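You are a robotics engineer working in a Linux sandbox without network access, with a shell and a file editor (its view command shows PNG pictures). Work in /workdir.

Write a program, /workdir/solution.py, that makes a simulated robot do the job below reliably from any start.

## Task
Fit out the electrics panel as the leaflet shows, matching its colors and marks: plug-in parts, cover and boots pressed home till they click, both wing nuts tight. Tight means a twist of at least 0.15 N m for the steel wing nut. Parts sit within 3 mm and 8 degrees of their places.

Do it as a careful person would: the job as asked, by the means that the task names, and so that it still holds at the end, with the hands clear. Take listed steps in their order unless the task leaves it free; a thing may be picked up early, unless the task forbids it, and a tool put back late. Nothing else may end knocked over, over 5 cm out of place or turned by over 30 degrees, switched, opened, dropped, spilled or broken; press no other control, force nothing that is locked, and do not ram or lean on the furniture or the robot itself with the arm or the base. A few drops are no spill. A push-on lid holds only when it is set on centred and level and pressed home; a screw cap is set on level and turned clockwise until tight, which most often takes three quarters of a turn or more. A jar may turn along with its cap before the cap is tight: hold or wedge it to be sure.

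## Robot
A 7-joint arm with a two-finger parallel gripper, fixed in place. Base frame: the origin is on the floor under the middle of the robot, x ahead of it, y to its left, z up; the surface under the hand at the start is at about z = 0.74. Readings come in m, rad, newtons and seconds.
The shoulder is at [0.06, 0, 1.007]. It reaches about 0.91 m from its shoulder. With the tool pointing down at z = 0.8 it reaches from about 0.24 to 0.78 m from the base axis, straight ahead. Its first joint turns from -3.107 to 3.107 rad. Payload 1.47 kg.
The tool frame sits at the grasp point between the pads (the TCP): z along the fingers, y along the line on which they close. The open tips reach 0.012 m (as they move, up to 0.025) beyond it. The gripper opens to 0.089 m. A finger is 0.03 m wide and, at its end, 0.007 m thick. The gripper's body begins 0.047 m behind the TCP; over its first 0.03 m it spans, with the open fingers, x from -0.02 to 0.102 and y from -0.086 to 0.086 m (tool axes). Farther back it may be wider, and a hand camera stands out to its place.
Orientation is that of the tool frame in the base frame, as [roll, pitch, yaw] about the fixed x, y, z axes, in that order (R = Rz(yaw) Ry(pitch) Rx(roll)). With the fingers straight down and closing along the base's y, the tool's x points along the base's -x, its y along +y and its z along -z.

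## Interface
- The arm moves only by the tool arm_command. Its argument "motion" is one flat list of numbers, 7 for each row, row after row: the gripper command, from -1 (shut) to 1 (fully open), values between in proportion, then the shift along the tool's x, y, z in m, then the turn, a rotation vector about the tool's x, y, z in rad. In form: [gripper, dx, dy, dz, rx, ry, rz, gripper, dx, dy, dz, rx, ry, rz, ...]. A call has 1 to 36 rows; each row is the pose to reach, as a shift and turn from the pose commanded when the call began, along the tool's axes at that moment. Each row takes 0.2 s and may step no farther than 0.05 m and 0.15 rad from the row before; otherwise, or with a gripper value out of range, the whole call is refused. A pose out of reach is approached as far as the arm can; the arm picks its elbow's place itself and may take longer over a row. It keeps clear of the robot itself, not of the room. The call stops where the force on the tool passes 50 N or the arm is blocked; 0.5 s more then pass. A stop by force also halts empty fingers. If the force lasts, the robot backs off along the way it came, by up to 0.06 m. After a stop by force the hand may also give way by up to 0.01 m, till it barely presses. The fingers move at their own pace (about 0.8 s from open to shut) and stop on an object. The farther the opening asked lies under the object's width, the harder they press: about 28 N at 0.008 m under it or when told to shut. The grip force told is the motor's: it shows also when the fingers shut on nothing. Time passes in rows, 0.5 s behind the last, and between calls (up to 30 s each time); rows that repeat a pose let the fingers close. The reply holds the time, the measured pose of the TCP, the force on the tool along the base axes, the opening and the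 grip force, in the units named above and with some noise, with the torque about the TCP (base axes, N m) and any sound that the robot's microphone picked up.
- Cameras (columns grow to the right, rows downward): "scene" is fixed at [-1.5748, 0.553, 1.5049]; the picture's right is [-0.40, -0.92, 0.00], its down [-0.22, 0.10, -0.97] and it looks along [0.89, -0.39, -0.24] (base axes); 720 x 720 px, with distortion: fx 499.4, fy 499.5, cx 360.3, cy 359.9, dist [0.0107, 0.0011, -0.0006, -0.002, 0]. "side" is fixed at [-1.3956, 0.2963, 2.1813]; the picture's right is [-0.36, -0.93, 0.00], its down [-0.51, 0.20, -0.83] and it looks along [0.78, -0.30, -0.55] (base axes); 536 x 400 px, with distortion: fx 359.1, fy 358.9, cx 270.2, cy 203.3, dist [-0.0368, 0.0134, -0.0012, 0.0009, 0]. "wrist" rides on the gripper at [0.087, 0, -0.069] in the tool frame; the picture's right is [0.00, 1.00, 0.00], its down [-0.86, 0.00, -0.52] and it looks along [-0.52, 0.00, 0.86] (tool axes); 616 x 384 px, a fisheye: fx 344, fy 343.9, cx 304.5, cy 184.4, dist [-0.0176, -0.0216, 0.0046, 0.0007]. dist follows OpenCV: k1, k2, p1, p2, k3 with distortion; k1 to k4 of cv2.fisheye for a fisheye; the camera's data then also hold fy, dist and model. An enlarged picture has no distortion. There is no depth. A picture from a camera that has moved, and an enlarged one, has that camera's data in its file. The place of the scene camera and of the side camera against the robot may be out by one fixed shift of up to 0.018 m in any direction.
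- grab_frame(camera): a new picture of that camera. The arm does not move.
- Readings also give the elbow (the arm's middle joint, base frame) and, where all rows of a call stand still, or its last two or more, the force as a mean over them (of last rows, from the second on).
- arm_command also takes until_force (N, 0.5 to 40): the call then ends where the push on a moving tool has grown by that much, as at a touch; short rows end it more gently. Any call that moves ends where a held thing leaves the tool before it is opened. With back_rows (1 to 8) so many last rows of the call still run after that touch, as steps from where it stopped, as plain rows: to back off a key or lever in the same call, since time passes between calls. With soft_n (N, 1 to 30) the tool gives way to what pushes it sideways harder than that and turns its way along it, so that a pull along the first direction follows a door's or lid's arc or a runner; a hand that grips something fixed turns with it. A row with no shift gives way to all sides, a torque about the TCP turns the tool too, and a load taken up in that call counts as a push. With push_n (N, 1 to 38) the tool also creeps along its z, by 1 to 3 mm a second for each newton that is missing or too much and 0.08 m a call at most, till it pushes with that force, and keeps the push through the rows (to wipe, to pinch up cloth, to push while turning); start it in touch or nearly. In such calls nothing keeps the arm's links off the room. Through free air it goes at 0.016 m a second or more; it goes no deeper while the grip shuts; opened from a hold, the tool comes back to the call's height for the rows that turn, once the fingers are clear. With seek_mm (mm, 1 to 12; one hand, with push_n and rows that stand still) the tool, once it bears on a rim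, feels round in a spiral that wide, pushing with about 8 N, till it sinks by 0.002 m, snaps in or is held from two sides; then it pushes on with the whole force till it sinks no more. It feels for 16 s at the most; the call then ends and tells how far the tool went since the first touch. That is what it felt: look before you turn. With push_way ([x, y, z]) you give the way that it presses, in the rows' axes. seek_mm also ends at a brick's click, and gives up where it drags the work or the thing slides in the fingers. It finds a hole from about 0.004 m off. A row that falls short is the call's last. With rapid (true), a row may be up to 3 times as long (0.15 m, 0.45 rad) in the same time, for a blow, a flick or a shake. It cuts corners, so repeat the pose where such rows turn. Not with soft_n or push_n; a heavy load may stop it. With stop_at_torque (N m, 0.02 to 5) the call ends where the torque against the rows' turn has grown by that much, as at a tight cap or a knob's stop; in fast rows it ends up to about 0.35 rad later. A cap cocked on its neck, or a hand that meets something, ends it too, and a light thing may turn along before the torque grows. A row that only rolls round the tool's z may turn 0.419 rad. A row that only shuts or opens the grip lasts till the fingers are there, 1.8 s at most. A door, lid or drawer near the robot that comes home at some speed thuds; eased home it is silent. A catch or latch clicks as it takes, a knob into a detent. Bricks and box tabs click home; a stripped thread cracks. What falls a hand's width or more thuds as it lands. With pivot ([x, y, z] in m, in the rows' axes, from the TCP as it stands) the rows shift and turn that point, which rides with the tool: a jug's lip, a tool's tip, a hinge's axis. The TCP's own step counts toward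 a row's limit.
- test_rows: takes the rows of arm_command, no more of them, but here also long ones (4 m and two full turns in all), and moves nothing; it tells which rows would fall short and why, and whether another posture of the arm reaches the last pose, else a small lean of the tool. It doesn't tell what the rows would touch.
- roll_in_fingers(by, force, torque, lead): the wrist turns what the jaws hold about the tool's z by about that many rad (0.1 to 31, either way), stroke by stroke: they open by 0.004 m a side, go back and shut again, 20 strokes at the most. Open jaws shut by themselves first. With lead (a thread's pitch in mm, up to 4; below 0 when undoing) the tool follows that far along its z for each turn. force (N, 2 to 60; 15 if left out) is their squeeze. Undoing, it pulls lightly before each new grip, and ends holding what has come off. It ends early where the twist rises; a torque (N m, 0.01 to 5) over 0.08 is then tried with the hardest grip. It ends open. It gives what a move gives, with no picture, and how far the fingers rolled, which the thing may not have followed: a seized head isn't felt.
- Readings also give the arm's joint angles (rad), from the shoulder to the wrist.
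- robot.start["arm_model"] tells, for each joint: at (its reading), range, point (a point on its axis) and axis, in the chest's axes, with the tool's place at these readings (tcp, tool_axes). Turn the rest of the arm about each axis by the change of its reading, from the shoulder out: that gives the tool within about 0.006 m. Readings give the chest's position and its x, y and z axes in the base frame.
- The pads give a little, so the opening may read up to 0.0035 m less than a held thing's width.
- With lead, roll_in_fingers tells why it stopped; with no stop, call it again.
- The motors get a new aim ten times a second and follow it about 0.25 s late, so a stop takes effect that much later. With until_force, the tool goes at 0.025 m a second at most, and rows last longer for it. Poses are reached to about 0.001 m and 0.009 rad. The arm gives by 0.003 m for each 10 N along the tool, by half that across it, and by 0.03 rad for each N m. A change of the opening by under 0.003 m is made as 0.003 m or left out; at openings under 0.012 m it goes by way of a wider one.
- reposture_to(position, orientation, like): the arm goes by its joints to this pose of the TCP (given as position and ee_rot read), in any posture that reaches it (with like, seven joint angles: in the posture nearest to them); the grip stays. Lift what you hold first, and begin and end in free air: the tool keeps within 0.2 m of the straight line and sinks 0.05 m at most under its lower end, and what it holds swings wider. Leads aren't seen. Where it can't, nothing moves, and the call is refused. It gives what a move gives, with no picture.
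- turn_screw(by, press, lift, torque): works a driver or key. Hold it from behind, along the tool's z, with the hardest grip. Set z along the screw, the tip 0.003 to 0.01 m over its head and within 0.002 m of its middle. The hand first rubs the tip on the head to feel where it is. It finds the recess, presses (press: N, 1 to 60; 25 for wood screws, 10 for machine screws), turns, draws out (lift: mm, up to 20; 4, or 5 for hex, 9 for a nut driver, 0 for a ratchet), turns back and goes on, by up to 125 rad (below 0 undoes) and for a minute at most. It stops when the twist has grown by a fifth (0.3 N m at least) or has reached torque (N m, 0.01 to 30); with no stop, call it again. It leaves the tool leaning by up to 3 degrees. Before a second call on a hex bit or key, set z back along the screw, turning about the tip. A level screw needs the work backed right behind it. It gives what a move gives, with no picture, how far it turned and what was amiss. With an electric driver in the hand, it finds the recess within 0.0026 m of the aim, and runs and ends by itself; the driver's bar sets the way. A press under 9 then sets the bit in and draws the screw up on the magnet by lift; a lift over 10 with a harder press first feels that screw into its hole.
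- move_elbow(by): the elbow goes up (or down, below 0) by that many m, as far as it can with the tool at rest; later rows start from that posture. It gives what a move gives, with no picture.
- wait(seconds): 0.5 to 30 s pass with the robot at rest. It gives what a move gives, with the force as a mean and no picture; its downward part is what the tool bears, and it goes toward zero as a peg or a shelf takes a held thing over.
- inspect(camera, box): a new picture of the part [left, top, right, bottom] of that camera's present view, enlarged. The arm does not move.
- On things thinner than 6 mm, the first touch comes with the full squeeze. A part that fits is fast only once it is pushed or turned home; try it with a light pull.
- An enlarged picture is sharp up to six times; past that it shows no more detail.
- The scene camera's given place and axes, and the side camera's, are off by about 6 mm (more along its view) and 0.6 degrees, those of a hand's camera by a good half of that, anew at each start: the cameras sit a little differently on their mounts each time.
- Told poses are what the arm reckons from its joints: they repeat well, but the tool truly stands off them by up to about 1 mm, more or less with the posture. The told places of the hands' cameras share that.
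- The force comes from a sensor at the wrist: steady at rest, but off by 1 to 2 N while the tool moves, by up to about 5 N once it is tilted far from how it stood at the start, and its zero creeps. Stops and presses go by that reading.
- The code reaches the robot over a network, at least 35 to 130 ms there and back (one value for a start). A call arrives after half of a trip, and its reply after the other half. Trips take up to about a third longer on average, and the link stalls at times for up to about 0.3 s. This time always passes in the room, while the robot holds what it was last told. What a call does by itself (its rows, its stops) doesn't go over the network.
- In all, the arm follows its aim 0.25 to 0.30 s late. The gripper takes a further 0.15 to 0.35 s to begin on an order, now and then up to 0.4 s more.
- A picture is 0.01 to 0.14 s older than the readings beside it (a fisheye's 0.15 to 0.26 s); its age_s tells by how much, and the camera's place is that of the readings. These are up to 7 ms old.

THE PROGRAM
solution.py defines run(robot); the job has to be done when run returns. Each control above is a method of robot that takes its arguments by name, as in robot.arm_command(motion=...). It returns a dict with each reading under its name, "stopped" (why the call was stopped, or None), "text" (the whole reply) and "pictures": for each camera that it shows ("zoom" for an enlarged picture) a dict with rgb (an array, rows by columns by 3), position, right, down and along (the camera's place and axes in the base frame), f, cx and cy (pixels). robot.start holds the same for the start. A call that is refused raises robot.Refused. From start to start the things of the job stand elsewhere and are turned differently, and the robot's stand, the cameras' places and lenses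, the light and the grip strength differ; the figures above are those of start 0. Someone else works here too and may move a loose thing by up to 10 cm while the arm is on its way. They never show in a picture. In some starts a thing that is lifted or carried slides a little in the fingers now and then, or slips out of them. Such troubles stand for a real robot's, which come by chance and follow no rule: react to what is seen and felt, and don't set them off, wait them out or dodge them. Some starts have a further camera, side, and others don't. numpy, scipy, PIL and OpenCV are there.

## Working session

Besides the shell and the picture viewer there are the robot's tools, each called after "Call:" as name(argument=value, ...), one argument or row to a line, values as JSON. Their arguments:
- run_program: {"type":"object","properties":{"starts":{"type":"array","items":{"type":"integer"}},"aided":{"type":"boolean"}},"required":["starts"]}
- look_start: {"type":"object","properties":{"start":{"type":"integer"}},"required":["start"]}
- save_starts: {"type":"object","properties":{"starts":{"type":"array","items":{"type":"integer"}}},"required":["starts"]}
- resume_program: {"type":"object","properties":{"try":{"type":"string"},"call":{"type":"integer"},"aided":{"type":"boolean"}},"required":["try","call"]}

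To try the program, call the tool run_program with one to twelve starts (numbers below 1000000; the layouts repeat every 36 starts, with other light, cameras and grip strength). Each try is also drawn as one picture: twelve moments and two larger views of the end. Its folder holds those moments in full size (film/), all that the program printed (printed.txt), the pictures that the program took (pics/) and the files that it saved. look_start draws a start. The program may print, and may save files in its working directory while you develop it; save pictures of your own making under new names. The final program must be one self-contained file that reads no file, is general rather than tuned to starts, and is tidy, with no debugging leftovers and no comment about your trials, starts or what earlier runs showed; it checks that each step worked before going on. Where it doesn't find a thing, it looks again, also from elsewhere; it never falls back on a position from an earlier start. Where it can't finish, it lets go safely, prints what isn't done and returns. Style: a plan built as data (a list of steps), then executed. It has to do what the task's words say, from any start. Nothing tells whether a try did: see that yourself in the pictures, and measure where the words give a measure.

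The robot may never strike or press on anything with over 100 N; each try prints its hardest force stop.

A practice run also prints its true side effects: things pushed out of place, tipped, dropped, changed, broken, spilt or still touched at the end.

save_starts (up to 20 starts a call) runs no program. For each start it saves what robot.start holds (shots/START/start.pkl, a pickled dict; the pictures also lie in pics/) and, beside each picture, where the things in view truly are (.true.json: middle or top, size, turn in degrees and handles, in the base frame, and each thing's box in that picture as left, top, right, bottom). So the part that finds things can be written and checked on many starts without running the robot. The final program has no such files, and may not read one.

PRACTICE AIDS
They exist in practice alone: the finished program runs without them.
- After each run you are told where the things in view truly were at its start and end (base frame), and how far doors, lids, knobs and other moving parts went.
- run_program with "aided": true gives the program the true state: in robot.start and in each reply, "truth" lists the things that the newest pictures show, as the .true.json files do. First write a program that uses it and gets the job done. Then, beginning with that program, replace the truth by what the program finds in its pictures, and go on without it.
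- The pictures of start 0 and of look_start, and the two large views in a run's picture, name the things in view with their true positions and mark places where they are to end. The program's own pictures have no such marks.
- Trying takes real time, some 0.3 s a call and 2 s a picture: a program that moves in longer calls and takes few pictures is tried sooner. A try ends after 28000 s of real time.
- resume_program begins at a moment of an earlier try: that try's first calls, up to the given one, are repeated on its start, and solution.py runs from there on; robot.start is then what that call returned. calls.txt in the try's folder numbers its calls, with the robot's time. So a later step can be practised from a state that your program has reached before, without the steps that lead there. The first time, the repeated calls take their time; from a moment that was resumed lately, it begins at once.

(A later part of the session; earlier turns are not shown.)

View /workdir/m.png

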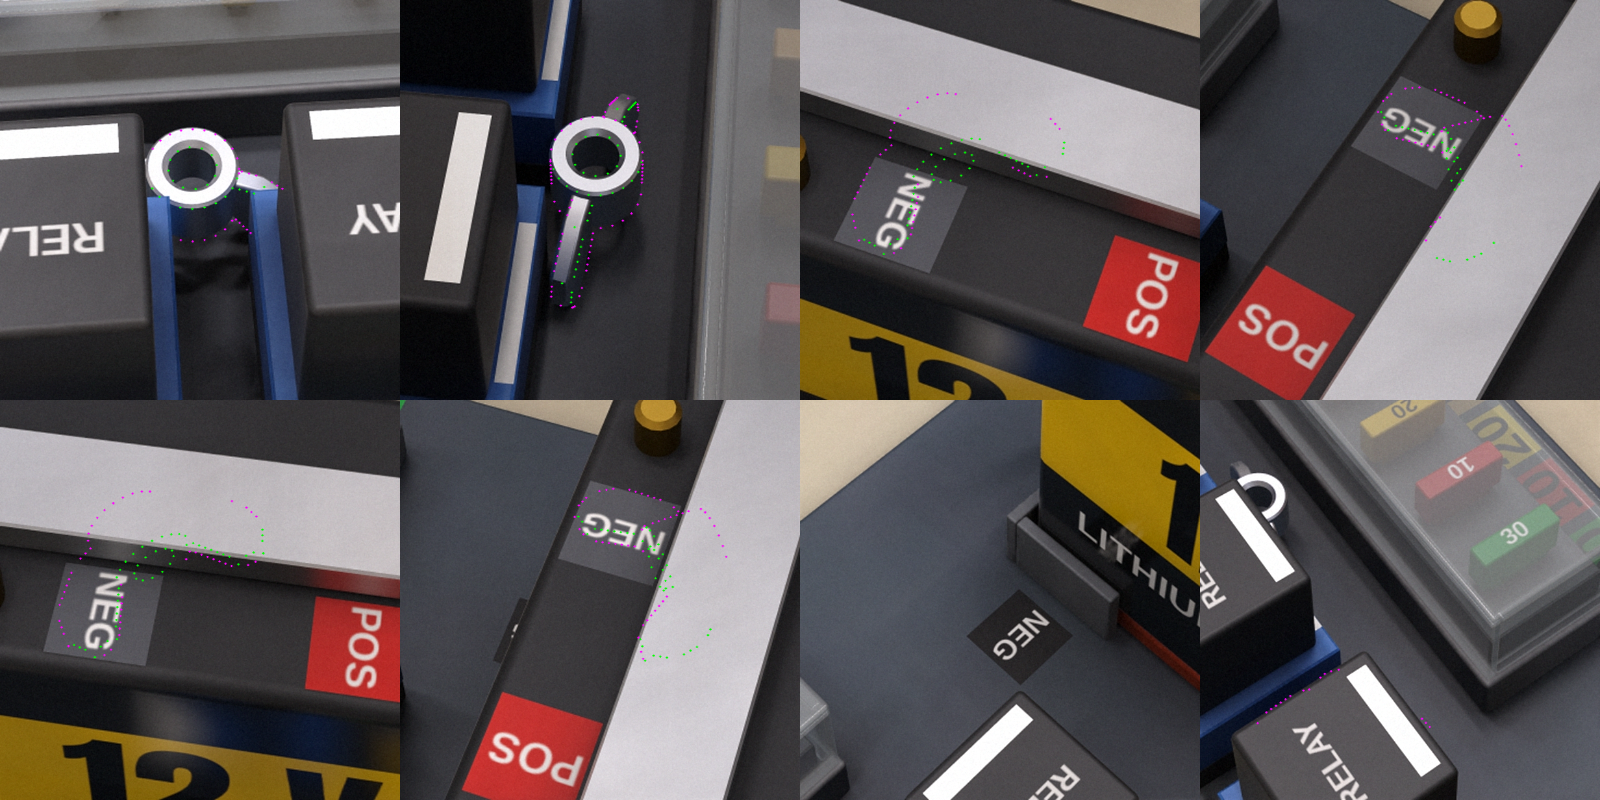

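```bash
cd /workdir; ls; wc -l src/*
```

```text
a.txt
a1.txt
a2.txt
build.py
c1.pkl
c2.pkl
cal1.pkl
dev.py
e.py
e1.py
ed.py
ev.sh
lay
lg.sh
lib0.py
m.png
m2.png
mk.py
mon.sh
mont.py
p.out
pics
runs
shots
solution.py
src
src_bak5
src_bak6
src_bak7
src_bak8
src_bak9
start0
sum.sh
sv.py
t1.py
t10.py
t11.py
t12.py
t13.py
t14.py
t15.py
t16.py
t17.py
t18.py
t19.py
t2.py
t20.py
t21.py
t22.py
t23.py
t24.py
t25.py
t26.py
t27.py
t28.py
t29.py
t3.py
t30.py
t31.py
t32.py
t33.py
t34.py
t35.py
t36.py
t37.py
t4.py
t40.py
t41.py
t42.py
t43.py
t44.py
t45.py
t46.py
t47.py
t48.py
t49.py
t5.py
t50.py
t51.py
t52.py
t53.py
t6.py
t7.py
t8.py
t9.py
tr.py
tri.py
x1.py
x2.py
xa.py
xr.py
   257 src/10_geom.py
   148 src/20_models.py
   133 src/25_kinds.py
   221 src/30_vision.py
   113 src/35_search.py
   259 src/40_arm.py
   320 src/50_bench.py
   233 src/55_planner.py
   216 src/60_hands.py
    82 src/65_wrench.py
   153 src/70_plan.py
    20 src/80_run.py
  2155 total
```

```bash
cd /workdir; cat src/10_geom.py src/20_models.py src/25_kinds.py
```

```text
import collections
import contextlib
import functools
import itertools

import cv2
import numpy as np
from scipy import ndimage
from scipy.spatial.transform import Rotation

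X, Y, Z = np.eye(3)
DEG = np.pi / 180


# ---------------------------------------------------------------- geometry

def unit(v):
    v = np.asarray(v, float)
    return v / np.sqrt((v * v).sum(-1, keepdims=True) + 1e-24)


def cross(a, b):
    return a.take((1, 2, 0), -1) * b.take((2, 0, 1), -1) - a.take((2, 0, 1), -1) * b.take((1, 2, 0), -1)


def shift(*offset):
    T = np.eye(4)
    T[:3, 3] = np.ravel(offset)
    return T


def raised(T, height):
    return shift(height * Z) @ T


def spin(rotvec):
    T = np.eye(4)
    T[:3, :3] = cv2.Rodrigues(np.asarray(rotvec, float))[0]
    return T


def frame(x, z, origin=(0, 0, 0)):
    T = shift(origin)
    T[:3, :3] = np.column_stack([x, cross(z, x), z])
    return T


def inverse(T):
    out = np.eye(4)
    out[:3, :3] = T[:3, :3].T
    out[:3, 3] = -T[:3, :3].T @ T[:3, 3]
    return out


def carry(T, points):
    return np.asarray(points, float) @ T[:3, :3].T + T[:3, 3]


def rotvec(R):
    return Rotation.from_matrix(R[:3, :3]).as_rotvec()


def apart(A, B):
    """Distance and angle between two poses."""
    return np.linalg.norm(A[:3, 3] - B[:3, 3]), np.linalg.norm(rotvec(A[:3, :3].T @ B[:3, :3]))


def heading(v):
    return np.arctan2(v[1], v[0])


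def level(angle):
    return np.array([np.cos(angle), np.sin(angle), 0.0])


def rectangle(x, y, length, width):
    return np.array([(-1, -1), (1, -1), (1, 1), (-1, 1)]) * (length / 2, width / 2) + (x, y)


def ring(radius, count=12):
    return radius * np.array([level(angle)[:2] for angle in np.arange(count) * 2 * np.pi / count])


def clearance(first, second, moves=np.zeros((1, 3)), horizon=4.0):
    """The least gap between two sets of boxes (centres, axes, half sizes) for each move of the first set."""
    (ca, Ra, ha), (cb, Rb, hb) = first, second
    ea, eb = ((np.abs(R) * h[:, None]).sum(2) for R, h in ((Ra, ha), (Rb, hb)))
    middle, span = (moves.max(0) + moves.min(0)) / 2, np.ptp(moves, axis=0) / 2
    i, j = np.nonzero((np.abs(cb - ca[:, None] - middle) - ea[:, None] - eb - span < horizon).all(2))
    if not len(i):
        return np.full(len(moves), horizon)
    A, B = Ra[i].transpose(0, 2, 1), Rb[j].transpose(0, 2, 1)
    crossed = unit(cross(A[:, :, None], B[:, None]).reshape(-1, 9, 3) + 1e-9)
    axes = np.concatenate([A, B, crossed], 1)
    reach = (np.abs(axes @ Ra[i]) * ha[i, None]).sum(2) + (np.abs(axes @ Rb[j]) * hb[j, None]).sum(2)
    offset = (axes * (cb[j] - ca[i])[:, None]).sum(2)
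    return np.minimum((np.abs(offset[..., None] - axes @ moves.T) - reach[..., None]).max(1).min(0), horizon)


def moved(boxes, T, margin=0.0):
    centres, axes, halves = boxes
    return carry(T, centres), T[:3, :3] @ axes, halves + margin


def joined(sets):
    return tuple(np.concatenate(column) for column in zip(*sets))


class Shape:
    """A rigid thing made of convex prisms: its edges, painted faces and bounding boxes."""

    def __init__(self, step):
        self.step = step
        self.edges, self.spots, self.solids, self.cases, self.corners = [], [], [], [], []

    def _line(self, at, a, b, side, face, radius=0.0, kind=0, inset=0.8):
        length = np.linalg.norm(b - a)
        if length < 1.2:
            return
        inset = min(inset + radius * (kind == 0), length / 2)
        count = max(1, round((length - 2 * inset) / self.step))
        along = (b - a) / length
        for s in inset + (np.arange(count) + 0.5) / count * (length - 2 * inset):
            axes = [at[:3, :3] @ v for v in (along, side, face)]
            self.edges.append([*carry(at, a + along * s), *np.ravel(axes), radius, kind])

    def _paint(self, at, corners, normal, paint):
        if paint is None:
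            return
        middle = corners.mean(0)
        area = np.linalg.norm(cross(corners, np.roll(corners, -1, 0)).sum(0)) / 2
        points = [middle] + [middle + 0.62 * (c - middle) for c in corners[::1 + len(corners) // 7]]
        for point in points:
            self.spots.append((carry(at, point), at[:3, :3] @ normal, area ** 0.7 / len(points), paint))

    def prism(self, outline, low, high, paint=None, bevel=0.0, at=np.eye(4), radius=0.0, seen=True):
        outline = np.column_stack([outline, np.zeros(len(outline))])
        following = np.roll(outline, -1, 0)
        sides = unit(cross(following - outline, Z))
        for a, b, side, before in zip(outline, following, sides, np.roll(sides, 1, 0)):
            if not seen:
                break
            for z, face in ((high - bevel, Z), (low + bevel, -Z)):
                lift = z * Z - bevel * side
                self._line(at, a + lift, b + lift, side, face, bevel, inset=0.0 if radius else 0.8)
            if not radius:
                corner = a - bevel * (side + before) / (1 + side @ before)
                self._line(at, corner + low * Z, corner + high * Z, side, before, bevel)
            wall = np.array([a + low * Z, b + low * Z, b + high * Z, a + high * Z])
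            self._paint(at, wall, side, paint)
        if radius and seen:
            for kind in (1, -1):
                middle = outline.mean(0)
                self._line(at, middle + (low + bevel) * Z, middle + (high - bevel) * Z, Z, Z, radius, kind)
        self._paint(at, outline + high * Z, Z, paint)
        self._paint(at, outline + low * Z, -Z, paint)
        normals = np.vstack([sides, Z, -Z]) @ at[:3, :3].T
        offsets = np.r_[(sides * outline).sum(1), high, -low] + normals @ at[:3, 3]
        self.solids.append(np.column_stack([normals, offsets - 0.45 * bevel - 0.05]))
        points = np.vstack([outline + low * Z, outline + high * Z])
        self.corners.append(carry(at, points))
        least, most = points.min(0), points.max(0)
        self.cases.append((carry(at, (least + most) / 2), at[:3, :3], (most - least) / 2))
        return self

    def box(self, x, y, length, width, low, high, paint=None, **options):
        return self.prism(rectangle(x, y, length, width), low, high, paint, **options)

    def cylinder(self, x, y, radius, low, high, paint=None, **options):
        count = 24 if radius > 6 else 12
        outline = ring(radius * (1 + 3 / count ** 2), count) + (x, y)
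        return self.prism(outline, low, high, paint, radius=radius, **options)

    def cap(self, height):
        """Gives the last prism a chamfered top, which takes room but shows no edges of its own."""
        centre, axes, halves = self.cases.pop()
        self.cases.append((centre + height / 2 * Z, axes, halves + height / 2 * Z))
        return self

    def mark(self, outline, z, paint=None, at=np.eye(4)):
        outline = np.column_stack([outline, np.full(len(outline), z)])
        for a, b in zip(outline, np.roll(outline, -1, 0)):
            self._line(at, a, b, Z, Z, inset=0.3)
        low, high = np.sort(carry(at, [outline.min(0) - 0.5, outline.max(0) + 0.5]), axis=0)
        self.spots = [spot for spot in self.spots if (spot[0] < low).any() or (spot[0] > high).any()]
        self._paint(at, outline + 0.1 * Z, Z, paint)
        return self

    def patch(self, outline, z, paint, at=np.eye(4)):
        self._paint(at, np.column_stack([outline, np.full(len(outline), z)]), Z, paint)
        return self

    def dots(self, points, z, paint, weight):
        self.spots += [(np.array([x, y, z]), Z, weight, paint) for x, y in points]
        return self

    def done(self):
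        self.planes = np.vstack(self.solids)
        self.first_plane = np.cumsum([0] + [len(s) for s in self.solids[:-1]])
        self.edges = np.array(self.edges).reshape(-1, 14)
        self.hull = np.vstack(self.corners)
        self.middle = (self.hull.min(0) + self.hull.max(0)) / 2
        self.radius = np.linalg.norm(self.hull - self.middle, axis=1).max()
        self.cases = tuple(np.array(column) for column in zip(*self.cases))
        self.spots = tuple(np.array(column) for column in zip(*self.spots))
        return self

    def contains(self, T, points):
        outside = carry(inverse(T), points) @ self.planes[:, :3].T - self.planes[:, 3]
        return (np.maximum.reduceat(outside, self.first_plane, axis=1) < 0).any(1)

    def hides(self, T, points, eye):
        """Which points this shape, at pose T, hides from the eye."""
        back = inverse(T)
        normals, offsets = self.planes[:, :3], self.planes[:, 3]
        start = carry(back, points) @ normals.T - offsets
        end = normals @ carry(back, eye) - offsets
        with np.errstate(divide='ignore', invalid='ignore'):
            crossing = start / (start - end)
        enter = np.where(start > 0, np.where(end < 0, crossing, 2.0), 0.0)
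        leave = np.where((start <= 0) & (end > 0), crossing, 1.0)
        enter = np.maximum.reduceat(enter, self.first_plane, axis=1)
        return (enter < np.minimum.reduceat(leave, self.first_plane, axis=1)).any(1)

    def unhidden(self, T, points, eye, others):
        free = ~self.hides(T, points, eye)
        centres = np.array([pose[:3, :3] @ shape.middle + pose[:3, 3] for shape, pose in others]).reshape(-1, 3)
        gaps = np.linalg.norm(cross(centres - eye, unit(carry(T, self.middle) - eye)), axis=1) - self.radius
        for gap, (shape, pose) in zip(gaps, others):
            if gap < shape.radius:
                free &= ~shape.hides(pose, points, eye)
        return free

    def faces(self, T, eye, others=()):
        """Painted points that the eye sees, with their weights and paints."""
        point, normal, weight, paint = self.spots
        facing = (normal * unit(carry(inverse(T), eye) - point)).sum(1)
        keep = np.flatnonzero(facing > 0.2)
        keep = keep[self.unhidden(T, carry(T, point + 0.2 * normal)[keep], eye, others)]
        return carry(T, point[keep]), (weight * facing)[keep], paint[keep]

    def outline(self, T, eye, others=()):
        """Points and directions of the edges that the eye sees, and which of them are silhouette."""
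        edges = self.edges
        point, along, side, face = (edges[:, i:i + 3] for i in (0, 3, 6, 9))
        radius, kind = edges[:, 12:13], edges[:, 13]
        sight = unit(carry(inverse(T), eye) - point)
        front, top = (side * sight).sum(1) > 0.06, (face * sight).sum(1) > 0.06
        outward = unit(cross(along, sight))
        outward *= np.where(kind != 0, kind, np.sign((outward * (side + face)).sum(1)))[:, None]
        crease = front & top & (kind == 0)
        outward[crease] = unit(side + face)[crease]
        keep = front | top | (kind != 0)
        point = (point + radius * outward)[keep]
        probe = carry(T, point + 0.15 * outward[keep] + 0.3 * sight[keep])
        free = self.unhidden(T, probe, eye, others)
        return carry(T, point[free]), along[keep][free] @ T[:3, :3].T, ~crease[keep][free]


# ---------------------------------------------------------------- the kit (mm)

DECK, RACK_TOP, RIB, ROD_TOP, CHAMFER = 26.0, 15.0, 15.0, 111.0, 0.9
FUSES = ('green', 'red', 'yellow', 'beige', 'blue', 'white')
ALONG_X, ALONG_Y = frame(X, -Y), frame(Y, X)
RELAY_BLADES = ((8, 0, ALONG_Y), (0, 8.4, ALONG_X), (0, -8.4, ALONG_X), (-8.4, 0, ALONG_X))
FLASHER_BLADES = ((-8, 0, ALONG_Y), (2, 8.4, ALONG_X), (2, -8.4, ALONG_X))
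FUSE_BLADES = ((4.6, 0, ALONG_X), (-4.6, 0, ALONG_X))
WING = np.array([(5.5, 1.5), (10.1, 2.9), (15.9, 8.3), (16.8, 13.1), (14.4, 16.8), (10.4, 16.2), (5.7, 9)])


def panel_shape():
    s, rim = Shape(2.0).box(-0.5, 3, 200, 308, 0, 6, bevel=0.8), DECK - CHAMFER
    for x, y in ((0, 95), (0, 143), (80, 25), (-85, 25), (70, -132), (-45, -143)):
        s.patch(rectangle(x, y, 30, 24), 6, 'slate')
    s.box(58, -59, 54, 84, 6, rim).cap(CHAMFER).mark(rectangle(58, -59, 7.5, 41.5), rim)
    for k, (blades, paint) in enumerate([(RELAY_BLADES, 'blue')] * 3 + [(FLASHER_BLADES, 'white')]):
        s.box(-6, 11 - 45 * k, 34, 34, 6, rim).cap(CHAMFER).mark(rectangle(-21.4, 11 - 45 * k, 2.5, 22), rim + 0.3)
        s.patch(rectangle(-6, 11 - 45 * k, 34, 40), rim, paint)
        for x, y, way in blades:
            s.mark(rectangle(x - 6, y + 11 - 45 * k, *((7.5, 2.3) if way is ALONG_X else (2.3, 7.5))), rim)
    s.box(-62, -59.5, 27.7, 117, 17, rim).cap(CHAMFER).box(-62, -59.5, 36, 125, 6, 17, bevel=0.5)
    for k, colour in enumerate(FUSES):
        s.mark(rectangle(-90.5, -12 - 19 * k, 16, 16), 6.1, colour).mark(rectangle(-62, -12 - 19 * k, 15.5, 2.1), rim)
    for side in (1, -1):
        s.box(side * 58.5, 95, 3, 66, 6, 21.5).cylinder(side * 70, 95, 3, 6, ROD_TOP, bevel=1.0)
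        s.mark(rectangle(side * 44, 50, 16, 16), 6.1, 'red' if side > 0 else 'black')
        for y in (-140.7, 147):
            s.cylinder(-0.5 + side * 89, y, 5, 6, 8.5, bevel=1.2)
        for y in (63.5, 126.5):
            s.box(side * 43.5, y, 27, 3, 6, 21.5)
    return s.done()


def with_blades(s, blades, length, width):
    w, tip = width / 2, -length
    outline = np.array([(-w, 0), (-w, tip + 1.8), (1.4 - w, tip), (w - 1.4, tip), (w, tip + 1.8), (w, 0)])
    for x, y, way in blades:
        s.prism(outline, -0.42, 0.42, 'metal', at=shift(x, y, 0) @ way)
    return s.done()


def relay_shape():
    s = Shape(1.5).box(0, 0, 27.9, 27.9, 0, 25, 'black', bevel=1.0).mark(rectangle(-10, 0, 4, 22.2), 25.2, 'white')
    return with_blades(s, RELAY_BLADES, 11, 6.4)


def flasher_shape():
    s = Shape(1.5).cylinder(0, 0, 15, 0, 30, 'orange', bevel=1.2).mark(rectangle(-8.7, 0, 4, 16), 30.2, 'black')
    return with_blades(s, FLASHER_BLADES, 11, 6.4)


def fuse_shape(colour):
    s = Shape(1.0).box(0, 0, 18.95, 5.06, 3, 12.3, colour, bevel=0.4).box(0, 0, 14.4, 4.2, 0, 3, colour)
    return with_blades(s, FUSE_BLADES, 6.6, 5.3)


def nut_shape():
    s = Shape(1.0).cylinder(0, 0, 6.5, 0, 9, 'metal', bevel=0.3)
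    for angle in (0, np.pi):
        s.prism(WING, -1.45, 1.45, 'metal', at=spin(angle * Z) @ ALONG_X)
    return s.mark(ring(3.5), 9).mark(ring(3.5), 0, at=spin(np.pi * X)).done()


def ignition_shape():
    letters = np.array([(2.5, 25), (-2.5, 25), (-2.7, 20.6), (3.4, 20), (3.2, 7.7), (0.5, 10.5), (3.5, 2.2), (3.5, -2.8),
                        (-2.5, -9.4), (-0.8, -14.4)])
    s = Shape(2.5).box(0, 0, 50, 78, 0, 20, 'blue', bevel=1.5).box(0, 0, 6, 40, -8, 0, seen=False)
    return s.dots(letters, 20, 'white', 7).dots(-letters, 20, 'blue', 7).done()


def battery_shape():
    s = Shape(2.5).box(0, 0, 111.6, 57.6, 0, 85, 'black', bevel=2.0)
    for side, paint in ((1, 'red'), (-1, None)):
        s.cylinder(side * 38, -18.8, 3.9, 85, 93, bevel=0.6).mark(rectangle(side * 19, -19, 15.2, 15.2), 85.1, paint)
    return s.done()


def bar_shape():
    s = Shape(2.0).box(0, 0, 163.6, 17.8, 0, 6, 'metal')
    for side in (1, -1):
        s.mark(ring(4.1) + (side * 70, 0), 6).mark(ring(4.1) + (side * 70, 0), 0, at=spin(np.pi * X))
    return s.done()


def rack_shape():
    s = Shape(2.5).box(0, 0, 34, 184, 0, RACK_TOP - CHAMFER, 'white').cap(CHAMFER)
    for k in range(6):
        s.mark(rectangle(0, 30 * (k - 2.5), 15.5, 2.2), RACK_TOP - CHAMFER)
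    return s.done()


def cradle_shape():
    s = Shape(2.5).box(0, 0, 40, 76, 0, 3, 'wood', bevel=0.3)
    for side in (1, -1):
        s.box(0, side * 31, 40, 10, 3, 13, 'wood', bevel=0.3)
    return s.done()


def rest_shape():
    s = Shape(9.0).box(-24, 0, 100, 170, 0, 3, seen=False)
    return s.box(0, 0, 44, 80, 3, RIB, seen=False).box(-66, 0, 8, 120, 3, RIB, seen=False).done()


def leaflet_shape():
    s = Shape(8.0).box(8, 0, 150, 440, 0, 80, seen=False).box(22, 0, 84, 440, 80, 170, seen=False)
    for foot, length, slope in ((-96, 296, 63.3), (96, 270, 102.5)):
        s.box(length / 2, 0, length, 440, -5, 5, at=shift(foot, 0, 0) @ spin(-slope * DEG * Y), seen=False)
    return s.done()


def fingertip(gap):
    """How far the fingers reach beyond the tool centre point."""
    return np.sqrt(55 ** 2 - (gap / 2 - 10) ** 2) - 30.7


@functools.lru_cache(maxsize=64)
def hand_shape(gap):
    s, tip = Shape(1.0), fingertip(gap)
    pad = np.array([(-13, 0), (13, 0), (15, 2), (15, 35.5), (13, 37.5), (-13, 37.5), (-15, 35.5), (-15, 2)])
    for side in (1, -1):
        s.prism(pad + (0, tip - 37.5), -1, 1, at=shift(0, side * (gap / 2 + 1), 0) @ ALONG_X)
        s.box(0, side * (gap / 2 + 4.6), 30, 5.2, tip - 38, tip)
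        s.box(0, side * (gap / 2 + 10.6), 16.8, 6.8, tip - 45, tip - 11.5)
        s.box(0, side * (gap / 2 + 10), 31, 16, -50, tip - 38, seen=False)
        s.box(0, side * (gap / 2 + 31), 14, 32, -75, tip - 47, seen=False)
    for x, length, width, low, high in ((0, 42, 104, -80, -47), (0, 74, 100, -150, -80), (-40, 22, 36, -128, -80),
                                        (0, 86, 112, -180, -150), (0, 92, 92, -300, -180)):
        s.box(x, 0, length, width, low, high, seen=False)
    return s.done()


def camera_shape():
    at = shift(87, 0, -69) @ spin(-31.1 * DEG * Y)
    return Shape(9.0).box(0, 0, 24, 24, -12, 12, at=at).box(-38, 0, 60, 10, -12, 2, at=at @ spin(-6 * DEG * Y)).done()


@functools.lru_cache(maxsize=64)
def hand_boxes(gap):
    """Boxes round the hand and its camera, with room to spare behind the fingers."""
    centres, axes, halves = joined([hand_shape(gap).cases, CAMERA.cases])
    return centres, axes, halves + 2.5 * (centres[:, 2:] < -45)


PANEL, CAMERA = panel_shape(), camera_shape()
SOCKET_ROW = Shape(9.0).box(-6, -56.5, 34, 169, 12, DECK).done()


class Grip:
    """One way for the jaws to stand to a part, with the shifts at which the pads still cover it well."""

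    def __init__(self, shape, face, size, width, share, turn):
        self.shape, self.size, self.width, self.share, self.turn = shape, size, width, share, turn
        self.tips = face @ spin(turn * Y)
        self.base = self.tips @ shift(0, 0, -fingertip(width))

    def shifts(self):
        """Shifts of the tool along its own axes, and how poor the hold is at each."""
        grid = np.array([(x, 0, z) for x in np.arange(-18, 19, 1.5) for z in np.arange(-6, 22, 0.5 if min(self.size) < 3 else 1)])
        steps = np.linspace(-1, 1, 9)
        patch = carry(spin(-self.turn * Y), [(u * self.size[0], 0, v * self.size[1]) for u in steps for v in steps])
        x, z = grid[:, :1], grid[:, 2:]
        covered = ((np.abs(patch[:, 0] - x) < 14.5) & (np.abs(patch[:, 2] - z + 18.7) < 18.3)).mean(1)
        hull = carry(inverse(self.tips), self.shape.hull)
        wide = hull[np.abs(hull[:, 1]) > self.width / 2 + 0.6]
        good = (covered >= self.share * covered.max()) & ~((np.abs(wide[:, 0] - x) < 16) & (wide[:, 2] < z + 1)).any(1)
        return grid[good], ((3 if min(self.size) < 3 else 2) * (1 - covered / covered.max()) + 0.01 * np.abs(grid).sum(1))[good]


def across(angles, width, length, low, high, lean=180, share=0.5, aside=0.0, cost=0.0):
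    """Holds on a part's sides: the pads are to cover this length, between these heights."""
    return [(frame(level(angle * DEG), -Z, (aside, 0, (low + high) / 2)), (length / 2, (high - low) / 2), width,
             lean, share, cost) for angle in angles]


def slab_holds(width, asides):
    """Holds on the edges of a flat part: a firm one at its middle, and slighter ones for fetching it from afar."""
    slight = [hold for aside in asides for hold in across(OVER_Y, width, 10, 2, 5.5, 50, 0.45, aside, 4.0)]
    return across(OVER_Y, width, 20, 0.5, 5.5, lean=40, share=0.35) + slight


def endwise(angles, low, high, length, depth, aside=0.0, cost=3.0):
    """Holds from a part's top to its foot, good only for fetching it."""
    return [(frame(cross(side * Z, level(angle * DEG)), level(angle * DEG), (aside, 0, (low + high) / 2)),
             (length / 2, depth / 2), high - low, 70, 0.7, cost) for angle in angles for side in (1, -1)]


def tilted(*angles):
    return [spin(angle * DEG * X) for angle in angles]


def on_sides(count):
    return [spin(90 * DEG * X) @ spin(2 * np.pi * k / count * Z) for k in range(count)]


class Kind:
    """A sort of thing: its shape and chief paint, how it may lie and where the jaws may take it."""

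    def __init__(self, shape, paint, rests, holds=(), odd=(), turns=1, guises=1, steady=1, firm=None, edge=3.5,
                 rolls=False, elusive=False):
        self.shape, self.paint, self.holds, self.firm, self.edge = shape, paint, holds, firm, edge
        self.turns, self.guises, self.steady, self.rolls, self.elusive = turns, guises, steady, rolls, elusive
        self.usual = len(rests)
        self.rests = [shift(-carry(R, shape.middle) * (1, 1, 0) - carry(R, shape.hull)[:, 2].min() * Z) @ R
                      for R in (*rests, *odd)]

    def grips(self):
        """All grips, with their costs and the tool's axes in the part's frame."""
        found = [(Grip(self.shape, face, size, width, share, turn * DEG), cost)
                 for face, size, width, lean, share, cost in self.holds
                 for turn in range(-170, 181, 10) if abs(turn) <= lean]
        grips, costs = zip(*found)
        return grips, np.array(costs), np.array([grip.base[:3, :3] for grip in grips])

    def levelled(self, T):
        """The nearest pose in which the thing stands or lies level."""
        middle, up = carry(T, self.shape.middle), T[2, :3]
        flat = unit(up * (np.abs(up) == np.abs(up).max()))
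        flat = unit(up * (1, 1, 0)) if self.rolls and not flat[2] else flat
        axis = cross(T[:3, :3] @ flat, Z)
        return shift(middle) @ spin(unit(axis) * np.arcsin(np.linalg.norm(axis))) @ shift(-middle) @ T

    def twins(self, T):
        """The poses that are the same as this one."""
        return [T @ spin(2 * np.pi * k / self.turns * Z) for k in range(self.turns)]

    def lookalikes(self, T):
        """The poses that only marks and blades tell from this one."""
        return [T @ spin(2 * np.pi * k / self.guises * Z) for k in range(self.guises)]


UPRIGHT, FLIPPED = tilted(0), tilted(180)
OVER_X, OVER_Y, ALL_ROUND = (90, 270), (0, 180), range(0, 360, 15)


def fuse_kind(colour):
    holds = across(OVER_X, 18.95, 4.6, 3.3, 12, share=0.3) + across(OVER_Y, 5.06, 18, 3.3, 12)
    for aside, length, cost in ((0, 12, 3.0), (4.6, 4, 5.0), (-4.6, 4, 5.0)):
        holds += endwise(OVER_X, -6.6, 12.3, length, 5, aside, cost)
    return Kind(fuse_shape(colour), colour, on_sides(1), holds, on_sides(4)[1:2] + UPRIGHT + FLIPPED,
                turns=2, firm=5.06, elusive=True)


def boot_kind(colour):
    return Kind(Shape(1.0).cylinder(0, 0, 8, 0, 15, colour, bevel=2.0).done(), colour, UPRIGHT,
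                across(ALL_ROUND, 16, 6, 7, 13, share=0.6), tilted(90, 132, 180),
                turns=24, steady=2, rolls=True)


KINDS = {
    'panel': Kind(PANEL, 'slate', UPRIGHT),
    'leaflet': Kind(leaflet_shape(), 'white', UPRIGHT),
    'battery': Kind(battery_shape(), 'black', UPRIGHT, across(OVER_Y, 57.6, 30, 56, 82, lean=30, share=0.8), guises=2),
    'pad': Kind(Shape(2.5).box(0, 0, 111, 57, 0, 6, 'rust', bevel=1.0).done(), 'rust', UPRIGHT,
                slab_holds(57, (0, -20, 20, -40, 40)), turns=2),
    'squeezed pad': Kind(Shape(2.5).box(0, 0, 111, 55.2, 0, 6, 'rust', bevel=1.0).done(), 'rust', UPRIGHT),
    'bar': Kind(bar_shape(), 'metal', UPRIGHT, slab_holds(17.8, (0, -12, 12)), turns=2),
    'ignition unit': Kind(ignition_shape(), 'blue', [spin(18 * DEG * Y), spin(-18 * DEG * Y)] + UPRIGHT,
                          across(OVER_X, 50, 30, 2, 18, lean=60) + across(OVER_Y, 78, 30, 2, 18), guises=2, steady=2),
    'cover': Kind(Shape(2.5).box(0, 0, 34, 123, 0, 23.4, 'clear', bevel=0.5).done(), 'clear', UPRIGHT,
                  across(OVER_X, 34, 30, 6, 22, lean=40), turns=2, edge=1.2, elusive=True),
    'flasher': Kind(flasher_shape(), 'orange', on_sides(12),
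                    across(ALL_ROUND, 30, 8, 2, 28) + endwise(range(0, 360, 30), -11, 30, 20, 20), UPRIGHT + FLIPPED,
                    guises=18, steady=13, rolls=True),
    'relay': Kind(relay_shape(), 'black', on_sides(4),
                  across(OVER_X + OVER_Y, 27.9, 26, 1, 24) + endwise(OVER_X + OVER_Y, -11, 25, 20, 20), UPRIGHT + FLIPPED,
                  guises=4, steady=5),
    'wing nut': Kind(nut_shape(), 'metal', on_sides(1),
                     across(OVER_X, 33.6, 5, 10, 16, share=0.95) + across(OVER_Y, 2.9, 28, 10, 16, lean=0)
                     + endwise(OVER_X, 0, 16.8, 26, 3), UPRIGHT + tilted(122, 180), turns=2, firm=2.9, rolls=True),
    'red boot': boot_kind('red'),
    'black boot': boot_kind('black'),
    'rest': Kind(rest_shape(), 'wood', UPRIGHT),
    'rack': Kind(rack_shape(), 'white', UPRIGHT, turns=2),
    'cradle': Kind(cradle_shape(), 'wood', UPRIGHT, turns=2),
    **{f'{colour} fuse': fuse_kind(colour) for colour in FUSES},
}
```

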